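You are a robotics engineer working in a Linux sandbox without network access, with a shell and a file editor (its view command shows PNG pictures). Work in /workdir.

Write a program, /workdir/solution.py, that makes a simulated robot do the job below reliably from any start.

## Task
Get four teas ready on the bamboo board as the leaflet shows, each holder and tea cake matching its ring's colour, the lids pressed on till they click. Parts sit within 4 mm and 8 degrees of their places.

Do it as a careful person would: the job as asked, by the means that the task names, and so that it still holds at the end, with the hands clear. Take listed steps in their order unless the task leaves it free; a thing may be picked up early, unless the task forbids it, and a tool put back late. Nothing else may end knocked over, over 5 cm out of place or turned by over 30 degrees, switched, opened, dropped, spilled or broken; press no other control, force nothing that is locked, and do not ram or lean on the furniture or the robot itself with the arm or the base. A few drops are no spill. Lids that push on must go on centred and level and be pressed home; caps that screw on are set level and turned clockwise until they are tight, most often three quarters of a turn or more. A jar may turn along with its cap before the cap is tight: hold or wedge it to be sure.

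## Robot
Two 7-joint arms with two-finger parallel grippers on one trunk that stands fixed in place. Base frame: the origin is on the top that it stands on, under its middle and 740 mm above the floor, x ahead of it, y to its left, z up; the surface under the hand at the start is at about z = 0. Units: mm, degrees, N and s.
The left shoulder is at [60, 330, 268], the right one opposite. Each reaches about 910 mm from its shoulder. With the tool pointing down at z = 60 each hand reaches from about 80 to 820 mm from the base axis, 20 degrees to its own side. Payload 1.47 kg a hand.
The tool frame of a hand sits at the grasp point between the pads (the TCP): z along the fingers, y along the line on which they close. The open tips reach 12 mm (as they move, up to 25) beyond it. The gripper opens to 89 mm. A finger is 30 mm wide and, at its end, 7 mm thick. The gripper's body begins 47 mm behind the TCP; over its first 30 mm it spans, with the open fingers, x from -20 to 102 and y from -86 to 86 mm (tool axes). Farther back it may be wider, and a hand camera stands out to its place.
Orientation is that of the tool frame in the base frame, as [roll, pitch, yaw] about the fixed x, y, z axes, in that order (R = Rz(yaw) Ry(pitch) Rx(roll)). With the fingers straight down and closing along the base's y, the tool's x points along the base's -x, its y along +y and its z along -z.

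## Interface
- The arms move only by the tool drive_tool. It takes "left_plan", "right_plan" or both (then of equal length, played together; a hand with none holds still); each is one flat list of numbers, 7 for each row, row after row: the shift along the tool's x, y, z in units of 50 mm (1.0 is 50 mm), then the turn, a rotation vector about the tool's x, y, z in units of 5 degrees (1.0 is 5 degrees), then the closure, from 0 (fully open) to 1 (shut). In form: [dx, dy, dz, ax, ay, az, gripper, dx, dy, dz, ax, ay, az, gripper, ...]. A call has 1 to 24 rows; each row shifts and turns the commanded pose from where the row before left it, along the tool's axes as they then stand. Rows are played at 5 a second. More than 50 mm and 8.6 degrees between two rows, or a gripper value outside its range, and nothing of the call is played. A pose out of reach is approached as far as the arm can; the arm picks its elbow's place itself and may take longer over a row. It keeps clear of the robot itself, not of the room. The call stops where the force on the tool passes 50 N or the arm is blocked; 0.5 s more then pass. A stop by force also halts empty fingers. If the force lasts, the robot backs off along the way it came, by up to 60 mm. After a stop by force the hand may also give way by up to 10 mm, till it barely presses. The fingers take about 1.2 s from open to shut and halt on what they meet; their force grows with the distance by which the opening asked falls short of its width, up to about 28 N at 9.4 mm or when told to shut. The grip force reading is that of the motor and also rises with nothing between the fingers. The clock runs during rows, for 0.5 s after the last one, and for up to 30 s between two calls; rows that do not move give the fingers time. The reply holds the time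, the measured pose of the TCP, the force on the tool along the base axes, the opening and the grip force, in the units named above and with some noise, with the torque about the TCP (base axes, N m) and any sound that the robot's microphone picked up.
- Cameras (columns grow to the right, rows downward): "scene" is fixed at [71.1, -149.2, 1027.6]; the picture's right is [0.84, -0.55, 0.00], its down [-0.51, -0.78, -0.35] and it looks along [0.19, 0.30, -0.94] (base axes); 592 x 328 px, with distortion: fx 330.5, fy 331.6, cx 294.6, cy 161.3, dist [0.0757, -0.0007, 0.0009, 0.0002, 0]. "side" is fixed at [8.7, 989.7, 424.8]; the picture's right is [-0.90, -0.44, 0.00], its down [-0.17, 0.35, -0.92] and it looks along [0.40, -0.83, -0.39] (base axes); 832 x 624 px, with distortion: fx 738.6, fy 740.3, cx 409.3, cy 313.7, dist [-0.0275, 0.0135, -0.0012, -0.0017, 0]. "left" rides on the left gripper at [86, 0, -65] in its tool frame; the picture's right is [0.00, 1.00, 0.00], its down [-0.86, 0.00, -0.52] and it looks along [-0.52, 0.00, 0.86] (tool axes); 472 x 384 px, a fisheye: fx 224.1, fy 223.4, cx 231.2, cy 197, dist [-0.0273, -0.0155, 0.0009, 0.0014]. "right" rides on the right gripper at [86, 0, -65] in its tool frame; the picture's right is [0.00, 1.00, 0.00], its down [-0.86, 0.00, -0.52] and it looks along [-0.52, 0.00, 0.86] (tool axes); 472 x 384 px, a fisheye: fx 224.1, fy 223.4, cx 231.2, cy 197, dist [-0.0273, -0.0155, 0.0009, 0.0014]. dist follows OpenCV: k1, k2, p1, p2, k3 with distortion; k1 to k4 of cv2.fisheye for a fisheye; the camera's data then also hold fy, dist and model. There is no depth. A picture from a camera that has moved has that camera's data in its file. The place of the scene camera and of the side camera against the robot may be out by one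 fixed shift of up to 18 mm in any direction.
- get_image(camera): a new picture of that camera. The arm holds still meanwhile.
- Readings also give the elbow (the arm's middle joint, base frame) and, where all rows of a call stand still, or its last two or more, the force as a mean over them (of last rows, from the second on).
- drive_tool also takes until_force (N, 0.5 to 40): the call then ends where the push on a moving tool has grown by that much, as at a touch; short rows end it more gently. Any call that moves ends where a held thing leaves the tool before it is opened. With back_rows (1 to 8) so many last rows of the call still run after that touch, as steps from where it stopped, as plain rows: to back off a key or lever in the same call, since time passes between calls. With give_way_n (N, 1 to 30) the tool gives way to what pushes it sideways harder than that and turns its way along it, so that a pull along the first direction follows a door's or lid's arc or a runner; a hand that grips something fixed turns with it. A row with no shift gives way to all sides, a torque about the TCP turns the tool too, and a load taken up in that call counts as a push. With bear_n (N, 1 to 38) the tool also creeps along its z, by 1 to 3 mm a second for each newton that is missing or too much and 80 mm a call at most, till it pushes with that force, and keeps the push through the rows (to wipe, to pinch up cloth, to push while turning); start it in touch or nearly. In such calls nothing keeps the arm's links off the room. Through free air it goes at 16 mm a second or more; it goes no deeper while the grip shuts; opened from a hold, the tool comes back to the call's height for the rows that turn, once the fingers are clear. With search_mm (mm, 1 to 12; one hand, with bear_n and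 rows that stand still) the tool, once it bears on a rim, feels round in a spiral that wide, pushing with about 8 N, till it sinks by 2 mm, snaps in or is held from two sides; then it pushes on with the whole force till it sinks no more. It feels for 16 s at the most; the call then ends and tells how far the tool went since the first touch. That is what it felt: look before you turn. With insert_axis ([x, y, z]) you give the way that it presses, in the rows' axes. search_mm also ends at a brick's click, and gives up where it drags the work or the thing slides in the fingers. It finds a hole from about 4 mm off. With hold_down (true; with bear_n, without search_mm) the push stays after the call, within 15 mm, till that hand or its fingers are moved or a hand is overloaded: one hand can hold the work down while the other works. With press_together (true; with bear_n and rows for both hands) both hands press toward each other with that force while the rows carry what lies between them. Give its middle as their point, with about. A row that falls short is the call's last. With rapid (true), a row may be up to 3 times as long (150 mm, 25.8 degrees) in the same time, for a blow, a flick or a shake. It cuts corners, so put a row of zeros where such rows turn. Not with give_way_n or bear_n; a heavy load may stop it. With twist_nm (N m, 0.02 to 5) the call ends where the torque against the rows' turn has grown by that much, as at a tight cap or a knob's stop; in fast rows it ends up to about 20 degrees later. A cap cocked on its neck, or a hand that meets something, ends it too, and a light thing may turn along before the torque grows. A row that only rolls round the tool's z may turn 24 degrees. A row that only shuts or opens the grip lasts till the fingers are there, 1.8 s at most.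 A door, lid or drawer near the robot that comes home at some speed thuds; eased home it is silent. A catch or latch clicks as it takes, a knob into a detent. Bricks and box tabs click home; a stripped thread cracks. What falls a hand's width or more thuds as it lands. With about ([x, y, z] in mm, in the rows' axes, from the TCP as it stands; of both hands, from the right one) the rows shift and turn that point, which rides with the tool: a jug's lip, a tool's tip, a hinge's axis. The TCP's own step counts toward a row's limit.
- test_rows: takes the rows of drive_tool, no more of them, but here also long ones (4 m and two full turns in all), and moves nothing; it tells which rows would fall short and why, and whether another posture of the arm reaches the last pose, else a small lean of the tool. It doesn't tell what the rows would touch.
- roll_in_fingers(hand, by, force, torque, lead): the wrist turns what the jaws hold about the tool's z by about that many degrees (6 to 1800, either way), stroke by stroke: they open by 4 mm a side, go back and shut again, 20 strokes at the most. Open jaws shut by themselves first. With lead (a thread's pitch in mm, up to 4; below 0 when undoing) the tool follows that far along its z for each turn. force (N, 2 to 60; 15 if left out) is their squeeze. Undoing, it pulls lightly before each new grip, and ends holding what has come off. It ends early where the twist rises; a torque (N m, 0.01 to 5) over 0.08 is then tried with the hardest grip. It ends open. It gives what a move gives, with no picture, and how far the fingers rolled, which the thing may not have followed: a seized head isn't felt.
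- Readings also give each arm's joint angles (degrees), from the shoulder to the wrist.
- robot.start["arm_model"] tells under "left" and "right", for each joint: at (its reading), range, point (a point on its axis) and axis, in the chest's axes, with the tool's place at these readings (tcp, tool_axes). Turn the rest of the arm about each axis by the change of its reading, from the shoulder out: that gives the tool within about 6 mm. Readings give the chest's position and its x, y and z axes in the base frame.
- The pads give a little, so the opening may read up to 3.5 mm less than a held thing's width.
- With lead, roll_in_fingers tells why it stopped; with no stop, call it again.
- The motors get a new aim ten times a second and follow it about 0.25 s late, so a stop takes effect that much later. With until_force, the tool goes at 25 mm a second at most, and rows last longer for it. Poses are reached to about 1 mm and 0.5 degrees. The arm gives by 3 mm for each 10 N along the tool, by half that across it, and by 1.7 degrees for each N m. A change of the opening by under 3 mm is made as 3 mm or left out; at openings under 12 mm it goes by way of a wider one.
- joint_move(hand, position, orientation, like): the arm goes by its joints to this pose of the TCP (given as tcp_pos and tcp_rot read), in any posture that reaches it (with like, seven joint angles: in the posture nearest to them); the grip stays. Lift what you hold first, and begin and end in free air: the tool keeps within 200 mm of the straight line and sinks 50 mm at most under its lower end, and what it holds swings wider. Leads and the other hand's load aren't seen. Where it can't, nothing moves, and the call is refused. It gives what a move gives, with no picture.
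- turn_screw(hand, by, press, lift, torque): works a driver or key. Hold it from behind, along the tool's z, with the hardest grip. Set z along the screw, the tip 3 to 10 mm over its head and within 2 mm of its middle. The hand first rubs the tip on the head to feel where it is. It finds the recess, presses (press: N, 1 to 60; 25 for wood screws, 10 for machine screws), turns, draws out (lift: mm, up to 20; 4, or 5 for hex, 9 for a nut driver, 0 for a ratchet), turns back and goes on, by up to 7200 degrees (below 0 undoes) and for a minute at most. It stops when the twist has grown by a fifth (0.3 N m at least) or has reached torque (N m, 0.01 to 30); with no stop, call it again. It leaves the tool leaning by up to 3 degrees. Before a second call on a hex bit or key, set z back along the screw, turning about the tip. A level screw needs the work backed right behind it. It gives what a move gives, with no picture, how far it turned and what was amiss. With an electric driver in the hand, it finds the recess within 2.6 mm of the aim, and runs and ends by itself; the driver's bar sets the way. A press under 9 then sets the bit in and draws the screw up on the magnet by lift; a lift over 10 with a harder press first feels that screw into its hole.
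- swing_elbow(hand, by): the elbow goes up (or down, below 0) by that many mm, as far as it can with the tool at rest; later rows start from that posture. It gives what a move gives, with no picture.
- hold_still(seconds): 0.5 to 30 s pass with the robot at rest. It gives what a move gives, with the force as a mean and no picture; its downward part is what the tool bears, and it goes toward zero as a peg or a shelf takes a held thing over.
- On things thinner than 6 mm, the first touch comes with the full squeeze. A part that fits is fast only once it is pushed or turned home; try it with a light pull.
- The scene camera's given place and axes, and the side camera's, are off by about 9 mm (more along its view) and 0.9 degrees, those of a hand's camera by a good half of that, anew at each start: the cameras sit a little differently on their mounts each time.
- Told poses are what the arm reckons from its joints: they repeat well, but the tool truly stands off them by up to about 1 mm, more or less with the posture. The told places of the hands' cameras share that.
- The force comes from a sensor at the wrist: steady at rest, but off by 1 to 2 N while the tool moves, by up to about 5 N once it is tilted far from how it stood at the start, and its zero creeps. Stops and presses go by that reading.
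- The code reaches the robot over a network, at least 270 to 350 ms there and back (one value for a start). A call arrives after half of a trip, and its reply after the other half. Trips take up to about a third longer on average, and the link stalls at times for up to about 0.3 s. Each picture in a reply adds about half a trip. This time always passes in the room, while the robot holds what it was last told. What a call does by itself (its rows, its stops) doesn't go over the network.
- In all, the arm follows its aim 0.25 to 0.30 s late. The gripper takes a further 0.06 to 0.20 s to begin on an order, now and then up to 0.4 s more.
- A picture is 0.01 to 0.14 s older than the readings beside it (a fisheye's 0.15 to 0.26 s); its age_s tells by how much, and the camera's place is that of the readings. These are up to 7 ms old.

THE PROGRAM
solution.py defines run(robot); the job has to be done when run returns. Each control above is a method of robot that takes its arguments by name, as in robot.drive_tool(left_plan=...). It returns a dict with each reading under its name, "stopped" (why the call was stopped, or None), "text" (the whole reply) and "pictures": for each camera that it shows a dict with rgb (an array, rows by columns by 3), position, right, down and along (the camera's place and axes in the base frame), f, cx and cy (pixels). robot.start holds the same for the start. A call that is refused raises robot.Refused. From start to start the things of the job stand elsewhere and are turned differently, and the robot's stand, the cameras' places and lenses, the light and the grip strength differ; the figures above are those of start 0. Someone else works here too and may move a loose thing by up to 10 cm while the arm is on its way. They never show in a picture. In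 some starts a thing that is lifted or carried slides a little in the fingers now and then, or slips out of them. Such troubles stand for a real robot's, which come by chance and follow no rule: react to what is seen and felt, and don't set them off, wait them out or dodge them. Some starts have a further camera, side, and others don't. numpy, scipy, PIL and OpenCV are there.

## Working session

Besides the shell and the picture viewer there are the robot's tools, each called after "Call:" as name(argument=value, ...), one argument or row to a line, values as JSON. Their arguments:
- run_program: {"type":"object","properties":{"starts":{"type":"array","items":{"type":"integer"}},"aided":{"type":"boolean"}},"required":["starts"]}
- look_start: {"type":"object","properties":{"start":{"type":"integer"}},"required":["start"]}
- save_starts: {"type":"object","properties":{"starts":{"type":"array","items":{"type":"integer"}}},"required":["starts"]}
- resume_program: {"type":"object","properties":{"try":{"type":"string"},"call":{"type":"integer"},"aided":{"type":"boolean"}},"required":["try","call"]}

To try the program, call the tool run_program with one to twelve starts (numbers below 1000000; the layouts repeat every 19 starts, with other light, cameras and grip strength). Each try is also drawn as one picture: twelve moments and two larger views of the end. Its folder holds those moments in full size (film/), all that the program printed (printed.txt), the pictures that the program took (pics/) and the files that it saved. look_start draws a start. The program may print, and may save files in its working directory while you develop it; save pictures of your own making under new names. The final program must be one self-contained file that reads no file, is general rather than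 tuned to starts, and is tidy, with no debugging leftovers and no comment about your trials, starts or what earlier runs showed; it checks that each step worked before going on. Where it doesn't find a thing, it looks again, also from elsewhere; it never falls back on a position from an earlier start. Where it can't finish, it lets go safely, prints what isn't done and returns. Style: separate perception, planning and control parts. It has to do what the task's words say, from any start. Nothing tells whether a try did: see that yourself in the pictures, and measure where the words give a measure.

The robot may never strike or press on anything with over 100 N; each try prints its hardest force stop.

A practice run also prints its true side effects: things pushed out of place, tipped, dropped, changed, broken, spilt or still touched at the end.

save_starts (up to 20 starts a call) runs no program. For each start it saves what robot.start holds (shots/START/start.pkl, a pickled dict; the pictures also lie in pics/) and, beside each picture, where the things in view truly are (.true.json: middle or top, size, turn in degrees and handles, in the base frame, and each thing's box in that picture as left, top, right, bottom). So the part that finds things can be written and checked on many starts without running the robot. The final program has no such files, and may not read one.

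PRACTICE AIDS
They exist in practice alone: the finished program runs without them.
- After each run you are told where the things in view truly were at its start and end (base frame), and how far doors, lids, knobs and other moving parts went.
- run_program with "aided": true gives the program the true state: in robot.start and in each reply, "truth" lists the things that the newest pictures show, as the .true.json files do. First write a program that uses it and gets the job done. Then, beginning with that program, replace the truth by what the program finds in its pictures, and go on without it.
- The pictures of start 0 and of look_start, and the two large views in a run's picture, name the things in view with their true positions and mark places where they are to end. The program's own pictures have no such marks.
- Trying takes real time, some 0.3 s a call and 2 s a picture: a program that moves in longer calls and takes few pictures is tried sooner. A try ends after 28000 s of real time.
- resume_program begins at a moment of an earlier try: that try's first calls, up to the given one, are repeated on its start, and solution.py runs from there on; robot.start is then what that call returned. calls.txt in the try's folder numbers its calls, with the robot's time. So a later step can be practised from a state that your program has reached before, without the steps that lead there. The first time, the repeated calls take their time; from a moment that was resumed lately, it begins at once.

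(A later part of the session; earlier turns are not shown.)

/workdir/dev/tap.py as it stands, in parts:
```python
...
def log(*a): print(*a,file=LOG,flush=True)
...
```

```bash
cd /workdir && f=runs/025_start34/log.txt; sed -n "760,992p" $f | grep -E "hold|SLID|refit|SETBACK|put_back|close|plan|set_down|snap" | cut -c1-165; grep -E "pic" $f | sed -n '/pic 13[0-9]/p' | head -3;  grep -n -B1 "hold \[ 2.4 -1.1" $f | grep pic | head -4
```

```text
      SLID white cup lid [ 0.3 -0.2  0. ] tilt 5 at [192.0, 157.0, 128.0] t 993.8
    hold [ 2.4 -1.1 31.2] white lid [193.5 156.5 117.8] turn -70 tilt 0.4 match 0.60 err [ 1.5 -0.6 -0.9] tilt 5
    refit True white cup [240.6  99.5  12. ] turn -70 tilt 0.0 match 0.74 err [-0.4  0.5 -0.1] tilt 0
    hold [ 2.4 -1.1 31.2] white lid [240.3  99.4  93.7] turn -70 tilt 0.4 match 0.69 err [ 1.3 -0.7 -1. ] tilt 5
set_down t=1001.7
      SLID white cup lid [-0.5 -0.2  0. ] tilt 2 at [240.0, 99.0, 95.0] t 1008.7
   SETBACK in press_home the lid does not click
   SETBACK in set_down the lid does not click
      SLID white cup lid [ 1.2 -0.  -0.3] tilt 5 at [300.0, 20.0, 236.0] t 1032.0
    hold [ 2.4 -1.1 31.2] white lid [191.9 157.9 117.6] turn -70 tilt 0.5 match 0.77 err [ 1.  -0.1 -1.1] tilt 4
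    refit True white cup [240.5  99.4  12. ] turn -70 tilt 0.0 match 0.73 err [-0.5  0.4 -0.1] tilt 0
    hold [ 2.4 -1.1 31.2] white lid [240.1 100.   93.4] turn -70 tilt 0.4 match 0.67 err [ 1.1 -1.1 -1.3] tilt 4
set_down t=1046.0
      SLID white cup lid [-0.4  0.2  0.3] tilt 2 at [240.0, 99.0, 96.0] t 1049.7
   SETBACK in press_home the lid does not click
   SETBACK in set_down the lid does not click
      SLID white cup lid [ 0.5  0.5 -0.2] tilt 6 at [300.0, 21.0, 237.0] t 1076.3
  put_back t=1076.3
      SLID white cup lid [-0.8 -0.1  0.3] tilt 3 at [339.0, 428.0, 129.0] t 1081.6
      SLID white cup lid [0.7 0.1 1.8] tilt 0 at [339.0, 428.0, 13.0] t 1089.3
    refit True white lid [347.4  96.   82. ] turn -110 tilt 0.0 match 1.00 err [-0.6 -0.   0.2] tilt 0
    refit True white lid [346.7 -14.3  82. ] turn 100 tilt 0.0 match 0.78 err [-0.3  0.7  0.2] tilt 0
    refit True white cup [241.   98.8  12. ] turn -70 tilt 0.0 match 1.00 err [-0.  -0.2 -0.1] tilt 0
    refit True red cake [240.6  99.9  18. ] turn -50 tilt 0.0 match 1.00 err [-0.4  0.9 -0.2] tilt 0
    refit True white lid [241.7 -16.7  82. ] turn 50 tilt 0.0 match 0.75
    plan left white lid [340.9 428.1   4. ] turn 0 tilt 0.0 match 0.92 err [1.9 0.1 0.2] tilt 0 red turn -10 lean 0 -> -50
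    close white lid [339.6 428.2   4. ] turn 0 tilt 0.0 match 0.92 err [0.6 0.2 0.2] tilt 0
    close white lid [339.6 427.8   4. ] turn 0 tilt 0.0 match 0.83 err [ 0.6 -0.2  0.2] tilt 0
    hold [ 0.1 -0.  30. ] white lid [339.1 428.8 119.5] turn -0 tilt 0.1 match 0.60 err [ 0.1 -0.2 -0.3] tilt 0
    hold [ 1.2 -0.5 32.1] white lid [192.3 157.4 118.4] turn -40 tilt 7.5 match 0.74 err [ 0.5  0.4 -2.4] tilt 1
    refit True white cup [240.2  99.3  12. ] turn -70 tilt 0.0 match 0.83 err [-0.8  0.3 -0.1] tilt 0
      SLID white cup lid [-0.   0.2 -0. ] tilt 6 at [239.0, 100.0, 130.0] t 1168.4
    hold [ 1.2 -0.5 32.1] white lid [239.7  99.5  94.4] turn -40 tilt 0.2 match 0.72 err [ 0.7  0.5 -2.4] tilt 7
set_down t=1173.3
      SLID white cup lid [0.1 0.1 0.1] tilt 3 at [240.0, 99.0, 97.0] t 1177.3
      SLID white cup lid [ 0.3 -0.4  0.8] tilt 0 at [242.0, 98.0, 94.0] t 1185.5
   SETBACK in press_home the lid does not click
   SETBACK in set_down the lid does not click
      SLID white cup lid [ 0.3  0.8 -0. ] tilt 5 at [300.0, 21.0, 237.0] t 1204.1
  put_back t=1204.1
      SLID white cup lid [-1.2 -0.4 -0.3] tilt 2 at [339.0, 428.0, 15.0] t 1215.3
    refit True white lid [347.5  96.2  82. ] turn -110 tilt 0.0 match 1.00 err [-0.5  0.2  0.2] tilt 0
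    refit True white lid [346.8 -14.6  82. ] turn 100 tilt 0.0 match 0.78 err [-0.2  0.4  0.2] tilt 0
    refit True white cup [240.9  98.5  12. ] turn -70 tilt 0.0 match 1.00 err [-0.1 -0.5 -0.1] tilt 0
    refit True red cake [240.5  99.5  18. ] turn -50 tilt 0.0 match 1.00 err [-0.5  0.5 -0.2] tilt 0
    refit True white lid [241.8 -16.6  82. ] turn 50 tilt 0.0 match 0.75
    plan left white lid [339.6 427.8   4. ] turn 0 tilt 0.0 match 0.83 err [ 0.6 -0.2  0.2] tilt 0 red turn 50 lean 0 -> -50
    close white lid [339.9 428.2   4. ] turn 0 tilt 0.0 match 1.00 err [0.9 0.2 0.2] tilt 0
    close white lid [340.1 428.5   4. ] turn 0 tilt 0.0 match 0.97 err [1.1 0.5 0.2] tilt 0
    hold [ 0.6 -0.  30.5] white lid [339.5 428.4 119.8] turn 0 tilt 0.1 match 0.83 err [0.5 0.4 0.1] tilt 0
    hold [ 0.6 -0.  30.5] white lid [191.3 157.3 121. ] turn -100 tilt 0.3 match 0.86 err [ 0.3 -0.6  0.3] tilt 0
    refit True white cup [240.   98.9  12. ] turn -70 tilt 0.0 match 0.92 err [-1.  -0.1 -0.1] tilt 0
    hold [ 0.6 -0.  30.5] white lid [239.4  98.9  94.4] turn -100 tilt 0.3 match 0.91 err [ 0.4 -1.   0.7] tilt 0
set_down t=1298.9
      drive left 4  [240.1, 98.5, 111.2] F [1.2, -0.3, 14.7] gap 52.6 16.1 t 1311.1  snap
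      pic 130 [240.8, 97.0, 124.9] [ 1.   0.1 -0.6]
      pic 131 [300.5, 19.7, 257.0] [ 1.  -0.3 -0.5]
      pic 132 [192.8, 155.6, 148.8] [ 1.1 -0.  -0.5]
727-      pic 126 [340.0, 428.2, 150.2] [ 0.7 -0.2 -0.7]
732-      pic 127 [194.8, 153.4, 149.6] [ 1.  -0.  -0.1]
739-      pic 128 [243.2, 96.3, 125.6] [ 0.9 -0.  -0.6]
767-      pic 129 [194.3, 154.2, 149.0] [ 1.1 -0.2 -0.5]
```

```bash
cd /workdir && cat dev/t15.py dev/t20.py
```

```text
from lab import *
# t15 rundir:n ... : overlays the program's hold (or truth) on tapped pictures
ims=[]
for a in sys.argv[1:]:
    if ':' in a: r,a=a.split(':')
    d=load(glob.glob(f'runs/{r}/v{int(a):03d}*')[0]); v=view(d,d['corr'])
    P=[v.tool.carrying(Part(**d['hold']))] if d.get('hold') else [q for q in truth_parts(d['truth'] or []) if apart(q.base,v.tool.position)<30]
    im=draw(v,d['pic']['rgb'],P,2,1.2)[200:760,220:720]; cv2.putText(im,d['file'].split('/')[-1][:-4]+f" gap {d['last'][d['hand']+'_finger_gap']}",(3,14),0,.5,(0,255,255),1); ims.append(im)
sheet(ims,min(4,len(ims)))
from lab import *
ims=[]
for a in sys.argv[1:]:
    if ':' in a: r,a=a.split(':')
    d=load(glob.glob(f'runs/{r}/v{int(a):03d}*')[0])
    im=np.ascontiguousarray(np.clip(d['pic']['rgb'][:,:,::-1]*1.3,0,255).astype(np.uint8)); cv2.putText(im,d['file'].split('/')[-1][:-4]+f" gap {d['last'][d['hand']+'_finger_gap']}",(3,14),0,.5,(0,255,255),1); ims.append(im)
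sheet(ims,min(4,len(ims)))
```

```bash
cd /workdir && grep -n -B1 "hold \[ 1.2 -0.5 32.1" runs/025_start34/log.txt | grep pic; python3 dev/t15.py 025_start34:126 127 128 144
```

```text
887-      pic 143 [191.0, 158.3, 150.5] [ 1.  -0.2 -0.3]
896-      pic 144 [241.2, 97.2, 126.4] [ 1.  -0.2 -0.6]
```

View /tmp/m.png

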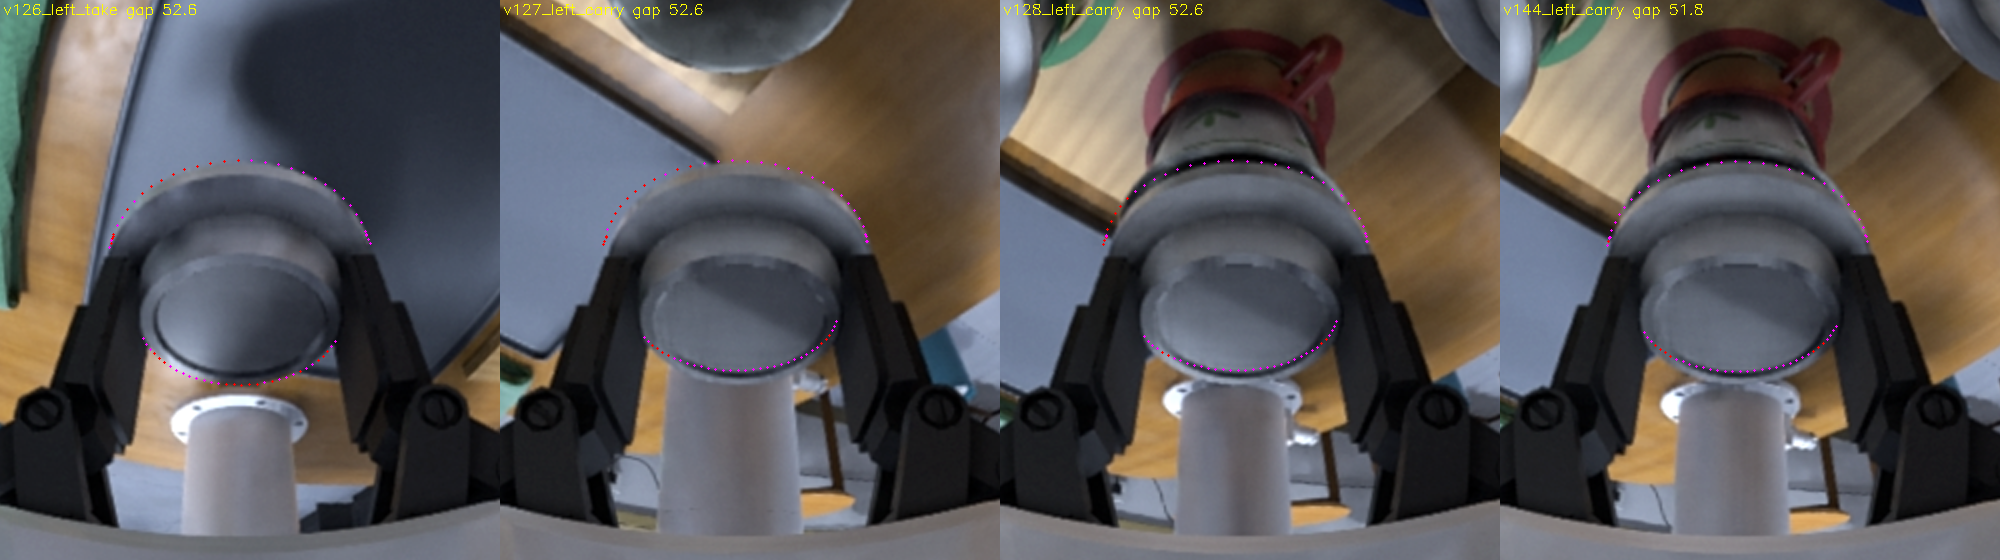

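```bash
cd /workdir && cat > dev/t25.py <<'E'
# in-hand fit errors from logs: t25.py runglob
import sys,glob,re,numpy as np,collections
R=collections.defaultdict(list)
for g in sys.argv[1:]:
  for f in sorted(glob.glob(f'runs/{g}/log.txt')):
    n=0
    for l in open(f):
        if l.strip().startswith('pic '): n=int(l.split()[1])
        m=re.match(r' +hold (\[.*?\]) \w+ (\w+) \[.*?\] turn \S+ tilt (\S+) match (\S+) err \[(.*?)\] tilt (\d+)',l)
        if m:
            e=np.array(m[5].split(),float); dt=float(m[3])-int(m[6]); R[m[2]].append((np.hypot(*e[:2]),e[2],dt,float(m[4])))
            if (np.hypot(*e[:2])>2.2 or abs(e[2])>2.5 or abs(dt)>2.5) and 'start34' not in f: print(f[5:-8],n,l.strip()[:150])
for k,v in R.items(): v=np.array(v); print(k,len(v),'xy',np.percentile(v[:,0],[50,90,99]).round(1),'z',np.percentile(v[:,1],[1,50,99]).round(1),'tilt',np.percentile(abs(v[:,2]),[50,90,99]).round(1))
E
python3 dev/t25.py '019*' '025*'
```

```text
019_start20 122 hold [ 0.8  0.1 33.5] white lid [318.9 -17.6  91.7] turn 100 tilt 6.9 match 0.75 err [ 0.6 -0.4 -3.2] tilt 0
019_start20 123 hold [ 0.8  0.1 33.5] white lid [319.1 -18.3  94.7] turn 100 tilt 0.3 match 0.76 err [ 0.2 -0.2 -3. ] tilt 7
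019_start3 17 hold [-0.9  0.4 45.9] green holder [346.5  46.4 104.5] turn -91 tilt 2.6 match 0.67 err [-0.4 -0.4 -1.5] tilt 0 dturn -0.2
019_start3 18 hold [-0.9  0.4 45.9] green holder [346.7  45.9  26.4] turn -90 tilt 0.2 match 0.62 err [-0.3 -0.2 -1.6] tilt 3 dturn 0.2
025_start28 42 hold [18.9  0.  48.2] blue holder [175.9 357.3  99.4] turn 120 tilt 0.0 match 0.81 err [-2.1  0.7  0.4] tilt 0 dturn -0.2
025_start28 44 hold [18.9 -0.  48.2] blue holder [231.5 -19.9  26.4] turn -90 tilt 0.2 match 0.77 err [ 1.5 -1.8  0.4] tilt 0 dturn -0.2
025_start29 73 hold [-4.2  0.2 33.7] red cake [178.6 161.5 116.3] turn -50 tilt 0.2 match 0.97 err [-2.4  1.5 -2.9] tilt 0
025_start29 74 hold [-4.2  0.2 33.7] red cake [226.7 102.3  95.9] turn -50 tilt 0.2 match 0.95 err [-2.3  2.3 -2.3] tilt 0
025_start29 88 hold [ 1.2 -0.  27.5] blue cake [190.8 -74.6 120.9] turn 50 tilt 0.4 match 0.97 err [ 1.8  1.5 -0.3] tilt 0
025_start29 89 hold [ 1.2 -0.  27.5] blue cake [230.3  -7.9  95.7] turn 50 tilt 0.2 match 0.95 err [1.3 2.  0.5] tilt 0
025_start29 103 hold [ 1.   0.3 33.2] white lid [335.   -4.8  91.5] turn 100 tilt 6.4 match 0.77 err [ 0.6  0.4 -2.4] tilt 0
025_start29 104 hold [ 1.   0.3 33.2] white lid [335.4  -5.1  93.6] turn 100 tilt 0.2 match 0.73 err [ 1.4  0.8 -3.2] tilt 6
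025_start32 103 hold [ 0.1  0.3 34. ] white lid [329.5 -20.5  89.9] turn 100 tilt 1.3 match 0.66 err [ 0.6  0.3 -3.9] tilt 0
025_start32 104 hold [ 0.3  0.4 32.8] white lid [329.2 -19.7  95.3] turn 100 tilt 4.8 match 0.70 err [ 0.7  0.7 -2.5] tilt 1
025_start32 105 hold [ 0.3  0.4 32.8] white lid [329.7 -19.9  94.3] turn 100 tilt 0.1 match 0.80 err [ 0.6  0.1 -2.4] tilt 6
025_start33 135 hold [-0.2  0.1 33.1] white lid [195.5 153.  116.9] turn -70 tilt 5.9 match 0.71 err [-0.1 -0.3 -2.9] tilt 0
025_start33 136 hold [-0.2  0.1 33.1] white lid [243.3  96.7  94.5] turn -70 tilt 0.1 match 0.69 err [ 0.3 -0.3 -2.2] tilt 6
025_start36 118 hold [ 0.7 -0.1 34. ] white lid [372.1  94.2 115.8] turn -110 tilt 5.8 match 0.75 err [-0.3 -0.1 -4. ] tilt 0
025_start36 119 hold [ 0.7 -0.1 34. ] white lid [323.1  36.6  93.5] turn -110 tilt 0.3 match 0.76 err [ 0.1  0.6 -3.3] tilt 6
025_start38 128 hold [ 1.1  0.3 34.4] white lid [309.8 197.   89.7] turn -120 tilt 0.7 match 0.63 err [-0.2  0.1 -5.1] tilt 0
025_start38 134 hold [ 0.   0.3 34.3] white lid [231.3 266.5 116.2] turn -150 tilt 5.8 match 0.67 err [-0.4  1.3 -4.6] tilt 0
025_start38 135 hold [ 0.   0.3 34.3] white lid [206.7 196.3  94.2] turn -150 tilt 0.1 match 0.65 err [-0.3  1.3 -4.6] tilt 5
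025_start40 38 hold [ 6.4 -0.  45. ] red holder [ 226.4 -328.9  104.2] turn -77 tilt 0.0 match 0.66 err [-1.7 -1.6 -0.8] tilt 3 dturn -0.6
025_start40 40 hold [ 7.2  1.6 44.2] red holder [243.4  95.6  25.2] turn -89 tilt 0.3 match 0.69 err [-0.  -1.3 -0.8] tilt 3 dturn -2.3
025_start40 119 hold [ 2.1  0.3 33.1] white lid [344.7  95.4  92.2] turn -110 tilt 7.4 match 0.65 err [-0.5  0.3 -2.6] tilt 0
025_start40 120 hold [ 2.1  0.3 33.1] white lid [346.1  95.8  94.1] turn -110 tilt 0.3 match 0.64 err [-0.9  0.8 -2.6] tilt 7
025_start40 126 hold [ 1.3  0.2 34.5] white lid [194.5 152.8 115.5] turn -70 tilt 6.7 match 0.63 err [-0.2 -0.4 -3.3] tilt 0
025_start40 127 hold [ 1.3  0.2 34.5] white lid [242.3  97.   93.7] turn -70 tilt 0.2 match 0.70 err [-0.7 -0.  -3.1] tilt 7
025_start45 120 hold [ 0.5  0.2 34.7] white lid [339.1  98.9  90.2] turn -110 tilt 2.6 match 0.64 err [-0.6  0.2 -4.6] tilt 0
025_start45 121 hold [ 1.1  0.2 33.1] white lid [339.1  98.5  96.1] turn -110 tilt 4.3 match 0.71 err [-0.5  0.1 -2.6] tilt 2
025_start45 122 hold [ 1.1  0.2 33.1] white lid [339.6  99.1  94.4] turn -110 tilt 0.1 match 0.72 err [-0.4  0.1 -2.4] tilt 7
holder 228 xy [0.7 1.3 2.2] z [-1.   0.6  1.2] tilt [0.1 0.3 2.9]
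cup 221 xy [0.7 1.2 1.9] z [-1.3  0.1  1.5] tilt [0.8 0.9 1. ]
cake 218 xy [0.6 1.4 2.4] z [-1.9  0.   2.1] tilt [0.2 0.5 0.8]
lid 180 xy [0.7 1.3 1.7] z [-4.6  0.   0.7] tilt [0.2 5.8 7.8]
```

```bash
cd /workdir && f=runs/025_start38/log.txt; grep -n -E "SETBACK" -B14 -A2 $f | grep -v -E "^[0-9]+- +(pic|board True|loose)" | cut -c1-200 | head -70
```

```text
158-    placed yellow holder [310.9  85.3   8. ] turn -91 tilt 0.0 match 0.97 err [-0.3  0.3 -0. ] tilt 0 dturn 0.2 off ring [-0.5  0. ]
159-correct holder yellow t=264.8
160-approach holder t=264.8
161-    plan right red holder [ 227.6 -228.     4. ] turn -75 tilt 0.0 match 0.97 err [-0.3  0.4 -0. ] tilt 0 dturn 0.1 red turn 80 lean 0 -> 66
163-take t=270.0
164-  descend t=270.0
165-      drive right 15 {'until_force': 4} [225.3, -227.8, 78.2] F [-0.2, 0.2, 0.2] gap 77.7 0.1 t 276.6  
166-      drive right 3  [225.2, -227.7, 78.3] F [-0.2, 0.2, 0.1] gap 77.7 0.0 t 278.0  
167-      drive right 4  [227.7, -228.5, 79.0] F [-0.3, 0.3, 0.0] gap 77.7 0.0 t 279.7  
169-    close red holder [ 227.9 -228.2    4. ] turn -75 tilt 0.0 match 0.90 err [-0.   0.2 -0. ] tilt 0 dturn 0.4
170-      drive right 7 {'until_force': 4} [227.4, -229.0, 73.1] F [-0.2, 0.2, 0.2] gap 77.7 0.1 t 281.7  
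171-      drive right 3  [227.6, -228.8, 73.3] F [-0.2, 0.1, 0.2] gap 77.7 0.1 t 283.1  
172:   SETBACK in descend the right arm fell short
173:   SETBACK in take the right arm fell short
174-recover t=283.1
175-      drive right 3  [227.6, -228.8, 73.3] F [-0.3, 0.2, 0.2] gap 77.7 0.1 t 284.6  
--
646-    hold [ 0.8  0.7 27.9] white lid [ 341.7 -249.4  122.3] turn -0 tilt 6.9 match 0.81
647-carry t=897.7
648-      drive right 15  [160.1, 26.5, 150.9] F [-0.6, 0.3, -0.2] gap 52.5 27.3 t 902.1  
650-    hold [ 1.2  0.1 31.2] white lid [158.5  24.5 119.8] turn 30 tilt 4.9 match 0.76
652-    refit True white cup [206.9  83.2  12. ] turn 50 tilt 0.0 match 0.85 err [-0.1  0.2 -0.1] tilt 0
653-      drive right 6  [209.9, 85.6, 150.4] F [-0.6, 0.5, -0.2] gap 52.5 27.3 t 905.0  
654-      drive right 6 {'until_force': 4} [209.8, 86.8, 125.0] F [-0.5, 0.5, -0.1] gap 52.5 27.0 t 907.1  
655-      drive right 3  [209.9, 86.9, 125.3] F [-0.5, 0.5, -0.2] gap 52.5 26.8 t 908.6  
657-    hold [ 1.2  0.1 31.2] white lid [206.7  82.8  94.6] turn 30 tilt 0.2 match 0.78
658-set_down t=908.6
659-      drive right 3 {'until_force': 4} [210.7, 86.4, 119.3] F [-0.5, 0.6, 1.2] gap 52.5 27.0 t 911.0 stopped in row 3 (right hand): the force on the tool changed by as much as was asked; the comma
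660:   SETBACK in set_down the white lid does not go in
661-recover t=911.0
662-      drive right 3  [209.8, 86.8, 120.0] F [-0.4, 0.7, 1.5] gap 52.5 27.0 t 912.4  
```

```bash
cd /workdir && ls && wc -l src/*.py && cat src/a_head.py
```

```text
dev
pics
runs
shots
solution.py
src
start0
summ.py
summ2.py
  214 src/a_head.py
  589 src/b_perception.py
  238 src/d_planning.py
  158 src/e_control.py
  418 src/f_job.py
 1617 total
"""Gets four teas ready on the bamboo board, in the order of the leaflet.

Holders go into the rings of their colour with the handles to the right, cups into the holders,
tea cakes into the cups, and the lids are pressed on till they click.

The file has five parts: what is known of the things, perception, planning, control, and the job.
Units are mm, degrees and N; positions are in the base frame unless said otherwise.
"""
from collections import Counter
from dataclasses import dataclass, field, replace
from itertools import islice

import cv2
import numpy as np
from scipy.ndimage import gaussian_filter1d, map_coordinates, maximum_filter
from scipy.spatial.transform import Rotation

UP = np.array([0.0, 0.0, 1.0])


def wrap(angle, period=360.0):
    return (angle + period / 2) % period - period / 2


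def heading(angle):
    """Level unit vector(s) at the given azimuth(s)."""
    a = np.radians(angle)
    return np.stack([np.cos(a), np.sin(a), np.zeros_like(a)], -1)


def azimuth(v):
    return float(np.degrees(np.arctan2(v[1], v[0])))


def unit(v):
    return v / np.maximum(np.linalg.norm(v, axis=-1, keepdims=True), 1e-9)


def turned(vector):
    """Rotation matrix of a rotation vector in degrees."""
    return Rotation.from_rotvec(vector, degrees=True).as_matrix()


def rotation_vector(matrix):
    return Rotation.from_matrix(matrix).as_rotvec(degrees=True)


def apart(a, b):
    """Level distance between two points."""
    return float(np.hypot(a[0] - b[0], a[1] - b[1]))


def at_height(point, z):
    return np.array([point[0], point[1], z], float)


# =================================================================================================
# The things: parts, board and gripper
# =================================================================================================

STEPS = ('holder', 'cup', 'cake', 'lid')
RESTS_ON = {'cup': 'holder', 'cake': 'cup', 'lid': 'cup'}
ALLOWED_SHIFT, ALLOWED_TURN = 4.0, 8.0

# Outline of each kind of part as (height, radius), from its underside up.
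PROFILE = {
    'holder': np.array([(0, 25.0), (36, 30.3), (41, 31.3), (42, 30.8)]),
    'cup': np.array([(0, 21.9), (71.3, 31.8), (71.7, 33.8), (72.7, 34.3), (73.8, 33.6)]),
    'cake': np.array([(0, 12.2), (9, 13.2), (13, 11.9), (16.2, 9.2), (18.5, 6.0), (19.6, 1.0)]),
    'lid': np.array([(0, 36.0), (5.4, 36.0), (8, 26.5), (18.5, 25.0)]),
    'lid without skirt': np.array([(4.9, 36.0), (5.4, 36.0), (8, 26.5), (18.5, 25.0)]),
}
RIM = {'holder': (41.5, 28.8, 31.2), 'cup': (73.2, 31.6, 34.2)}     # height, inner and outer radius
# Middle line of a holder's handle: out at the top, round a bend and back.
HANDLE = np.array([(34, 0, 38.7), (39, 0, 38.4),
                   *[(43.9 + 7 * np.sin(a), 0, 27.8 + 10.4 * np.cos(a))
                     for a in np.linspace(0, np.pi, 13)], (39, 0, 17.4), (34, 0, 17.4)])
HANDLE_RADIUS = 2.9

TABLE_Z, TRAY_Z, BOARD_Z = 0.0, 4.0, 18.0
BOARD_HALF = np.array([125.0, 105.0])
RING_AT = {'green': (-56, 52), 'yellow': (56, 52), 'red': (-56, -52), 'blue': (56, -52)}
RING_RADII = (31.0, 38.75)
PEDESTALS = ((60, 330), (60, -330))
LEAFLET_X, LEAFLET_SLOPE = 505.0, 0.5   # the leaflet stands behind this line and leans back
SEAT_Z = {'holder': 8.0, 'cup': 12.0, 'cake': 18.0, 'lid': 82.0}    # undersides, when in place
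CUP_PLAY = 3.7      # how far a cup can shift from the middle of its ring, its holder with it


@dataclass(eq=False)
class Part:
    kind: str
    colour: str
    base: np.ndarray                                    # middle of its underside
    frame: np.ndarray = field(default_factory=lambda: np.eye(3))    # z: its axis, x: its handle
    match: float = 0.0      # share of its outline that the picture bore out
    seen_from: np.ndarray = None    # place of the camera that took that picture
    handle_seen: bool = False       # whether that picture told the turn of a holder

    @property
    def height(self):
        return PROFILE[self.kind][-1, 0]

    @property
    def radius(self):
        return PROFILE[self.kind][:, 1].max()

    @property
    def tilt(self):
        return float(np.degrees(np.arccos(np.clip(self.frame[2, 2], -1, 1))))

    @property
    def turn(self):
        return azimuth(self.frame[:, 0])

    @property
    def seen_over(self):
        return np.linalg.norm(self.base - self.seen_from)

    def __str__(self):
        return f'{self.colour} {self.kind}'

    def on_axis(self, height):
        return self.base + height * self.frame[:, 2]

    def at_level(self, z):
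        """The part moved along the line on which it was seen, till it stands at that height."""
        sight = self.on_axis(0.8 * self.height) - self.seen_from
        return replace(self, base=self.base + (z - self.base[2]) * sight / sight[2])

    def to_world(self, points):
        return self.base + points @ self.frame.T

    def to_local(self, points):
        return (points - self.base) @ self.frame

    def contains(self, points):
        local = self.to_local(points)
        heights, radii = PROFILE[self.kind].T
        wall = np.interp(local[..., 2], heights, radii, left=0, right=0)
        return np.hypot(local[..., 0], local[..., 1]) < wall


@dataclass
class Board:
    centre: np.ndarray      # on its top
    turn: float             # azimuth of its long side, from the green ring to the yellow one

    def ring(self, colour):
        x, y = RING_AT[colour]
        return self.centre + x * heading(self.turn) + y * heading(self.turn + 90)

    def covers(self, points, margin=0.0):
        sides = heading(np.array([self.turn, self.turn + 90]))
        return (np.abs((points - self.centre) @ sides.T) < BOARD_HALF + margin).all(-1)


UPRIGHT = np.diag([1.0, -1.0, -1.0])    # fingers down, the camera toward +x


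@dataclass
class Pose:
    """Of a tool frame. Its turn is the azimuth of the camera's side, its lean a level rotation."""
    position: np.ndarray
    axes: np.ndarray

    @classmethod
    def of(cls, position, turn, lean=(0, 0, 0)):
        return cls(np.array(position, float), turned(turn * UP) @ turned(lean) @ UPRIGHT)

    @property
    def turn(self):
        *_, z, w = Rotation.from_matrix(self.axes @ UPRIGHT).as_quat()
        return wrap(2 * np.degrees(np.arctan2(z, w)))

    @property
    def lean(self):
        return rotation_vector(turned(-self.turn * UP) @ self.axes @ UPRIGHT)

    def shifted(self, shift):
        return Pose(self.position + shift, self.axes)

    def at_height(self, z):
        return Pose(at_height(self.position, z), self.axes)

    def hold_of(self, part):
        """The part as it lies in the tool frame."""
        return replace(part, base=(part.base - self.position) @ self.axes,
                       frame=self.axes.T @ part.frame)

    def carrying(self, hold):
        """Where a part is that lies so in the tool frame."""
        return replace(hold, base=self.position + self.axes @ hold.base,
                       frame=self.axes @ hold.frame)


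def tip_reach(gap):
    """How far the finger tips stand beyond the TCP: they swing on links as they close."""
    return np.sqrt(55.0 ** 2 - (gap / 2 - 9.0) ** 2) - 30.0


def gripper_boxes(gap):
    """Fingers, links and body as (low corner, high corner) in the tool frame."""
    tip, y = tip_reach(gap), gap / 2
    side = [((-15.5, y, tip - 45), (15.5, y + 7.5, tip)),
            ((-9, y, tip - 45), (9, y + 13, tip - 12)),
            ((-18, y, tip - 58), (18, y + 19, tip - 37)),
            ((-18, y, -80), (18, y + 42, tip - 50))]
    mirrored = [((a[0], -b[1], a[2]), (b[0], -a[1], b[2])) for a, b in side]
    return np.array(side + mirrored + [((-24, -56, -120), (24, 56, -44))], float)


CAMERA_AT = np.array([86.5, 0.0, -64.5])
CAMERA_AND_WRIST = np.array([((20, -20, -100), (108, 20, -50)), ((-45, -45, -260), (45, 45, -120))])
```

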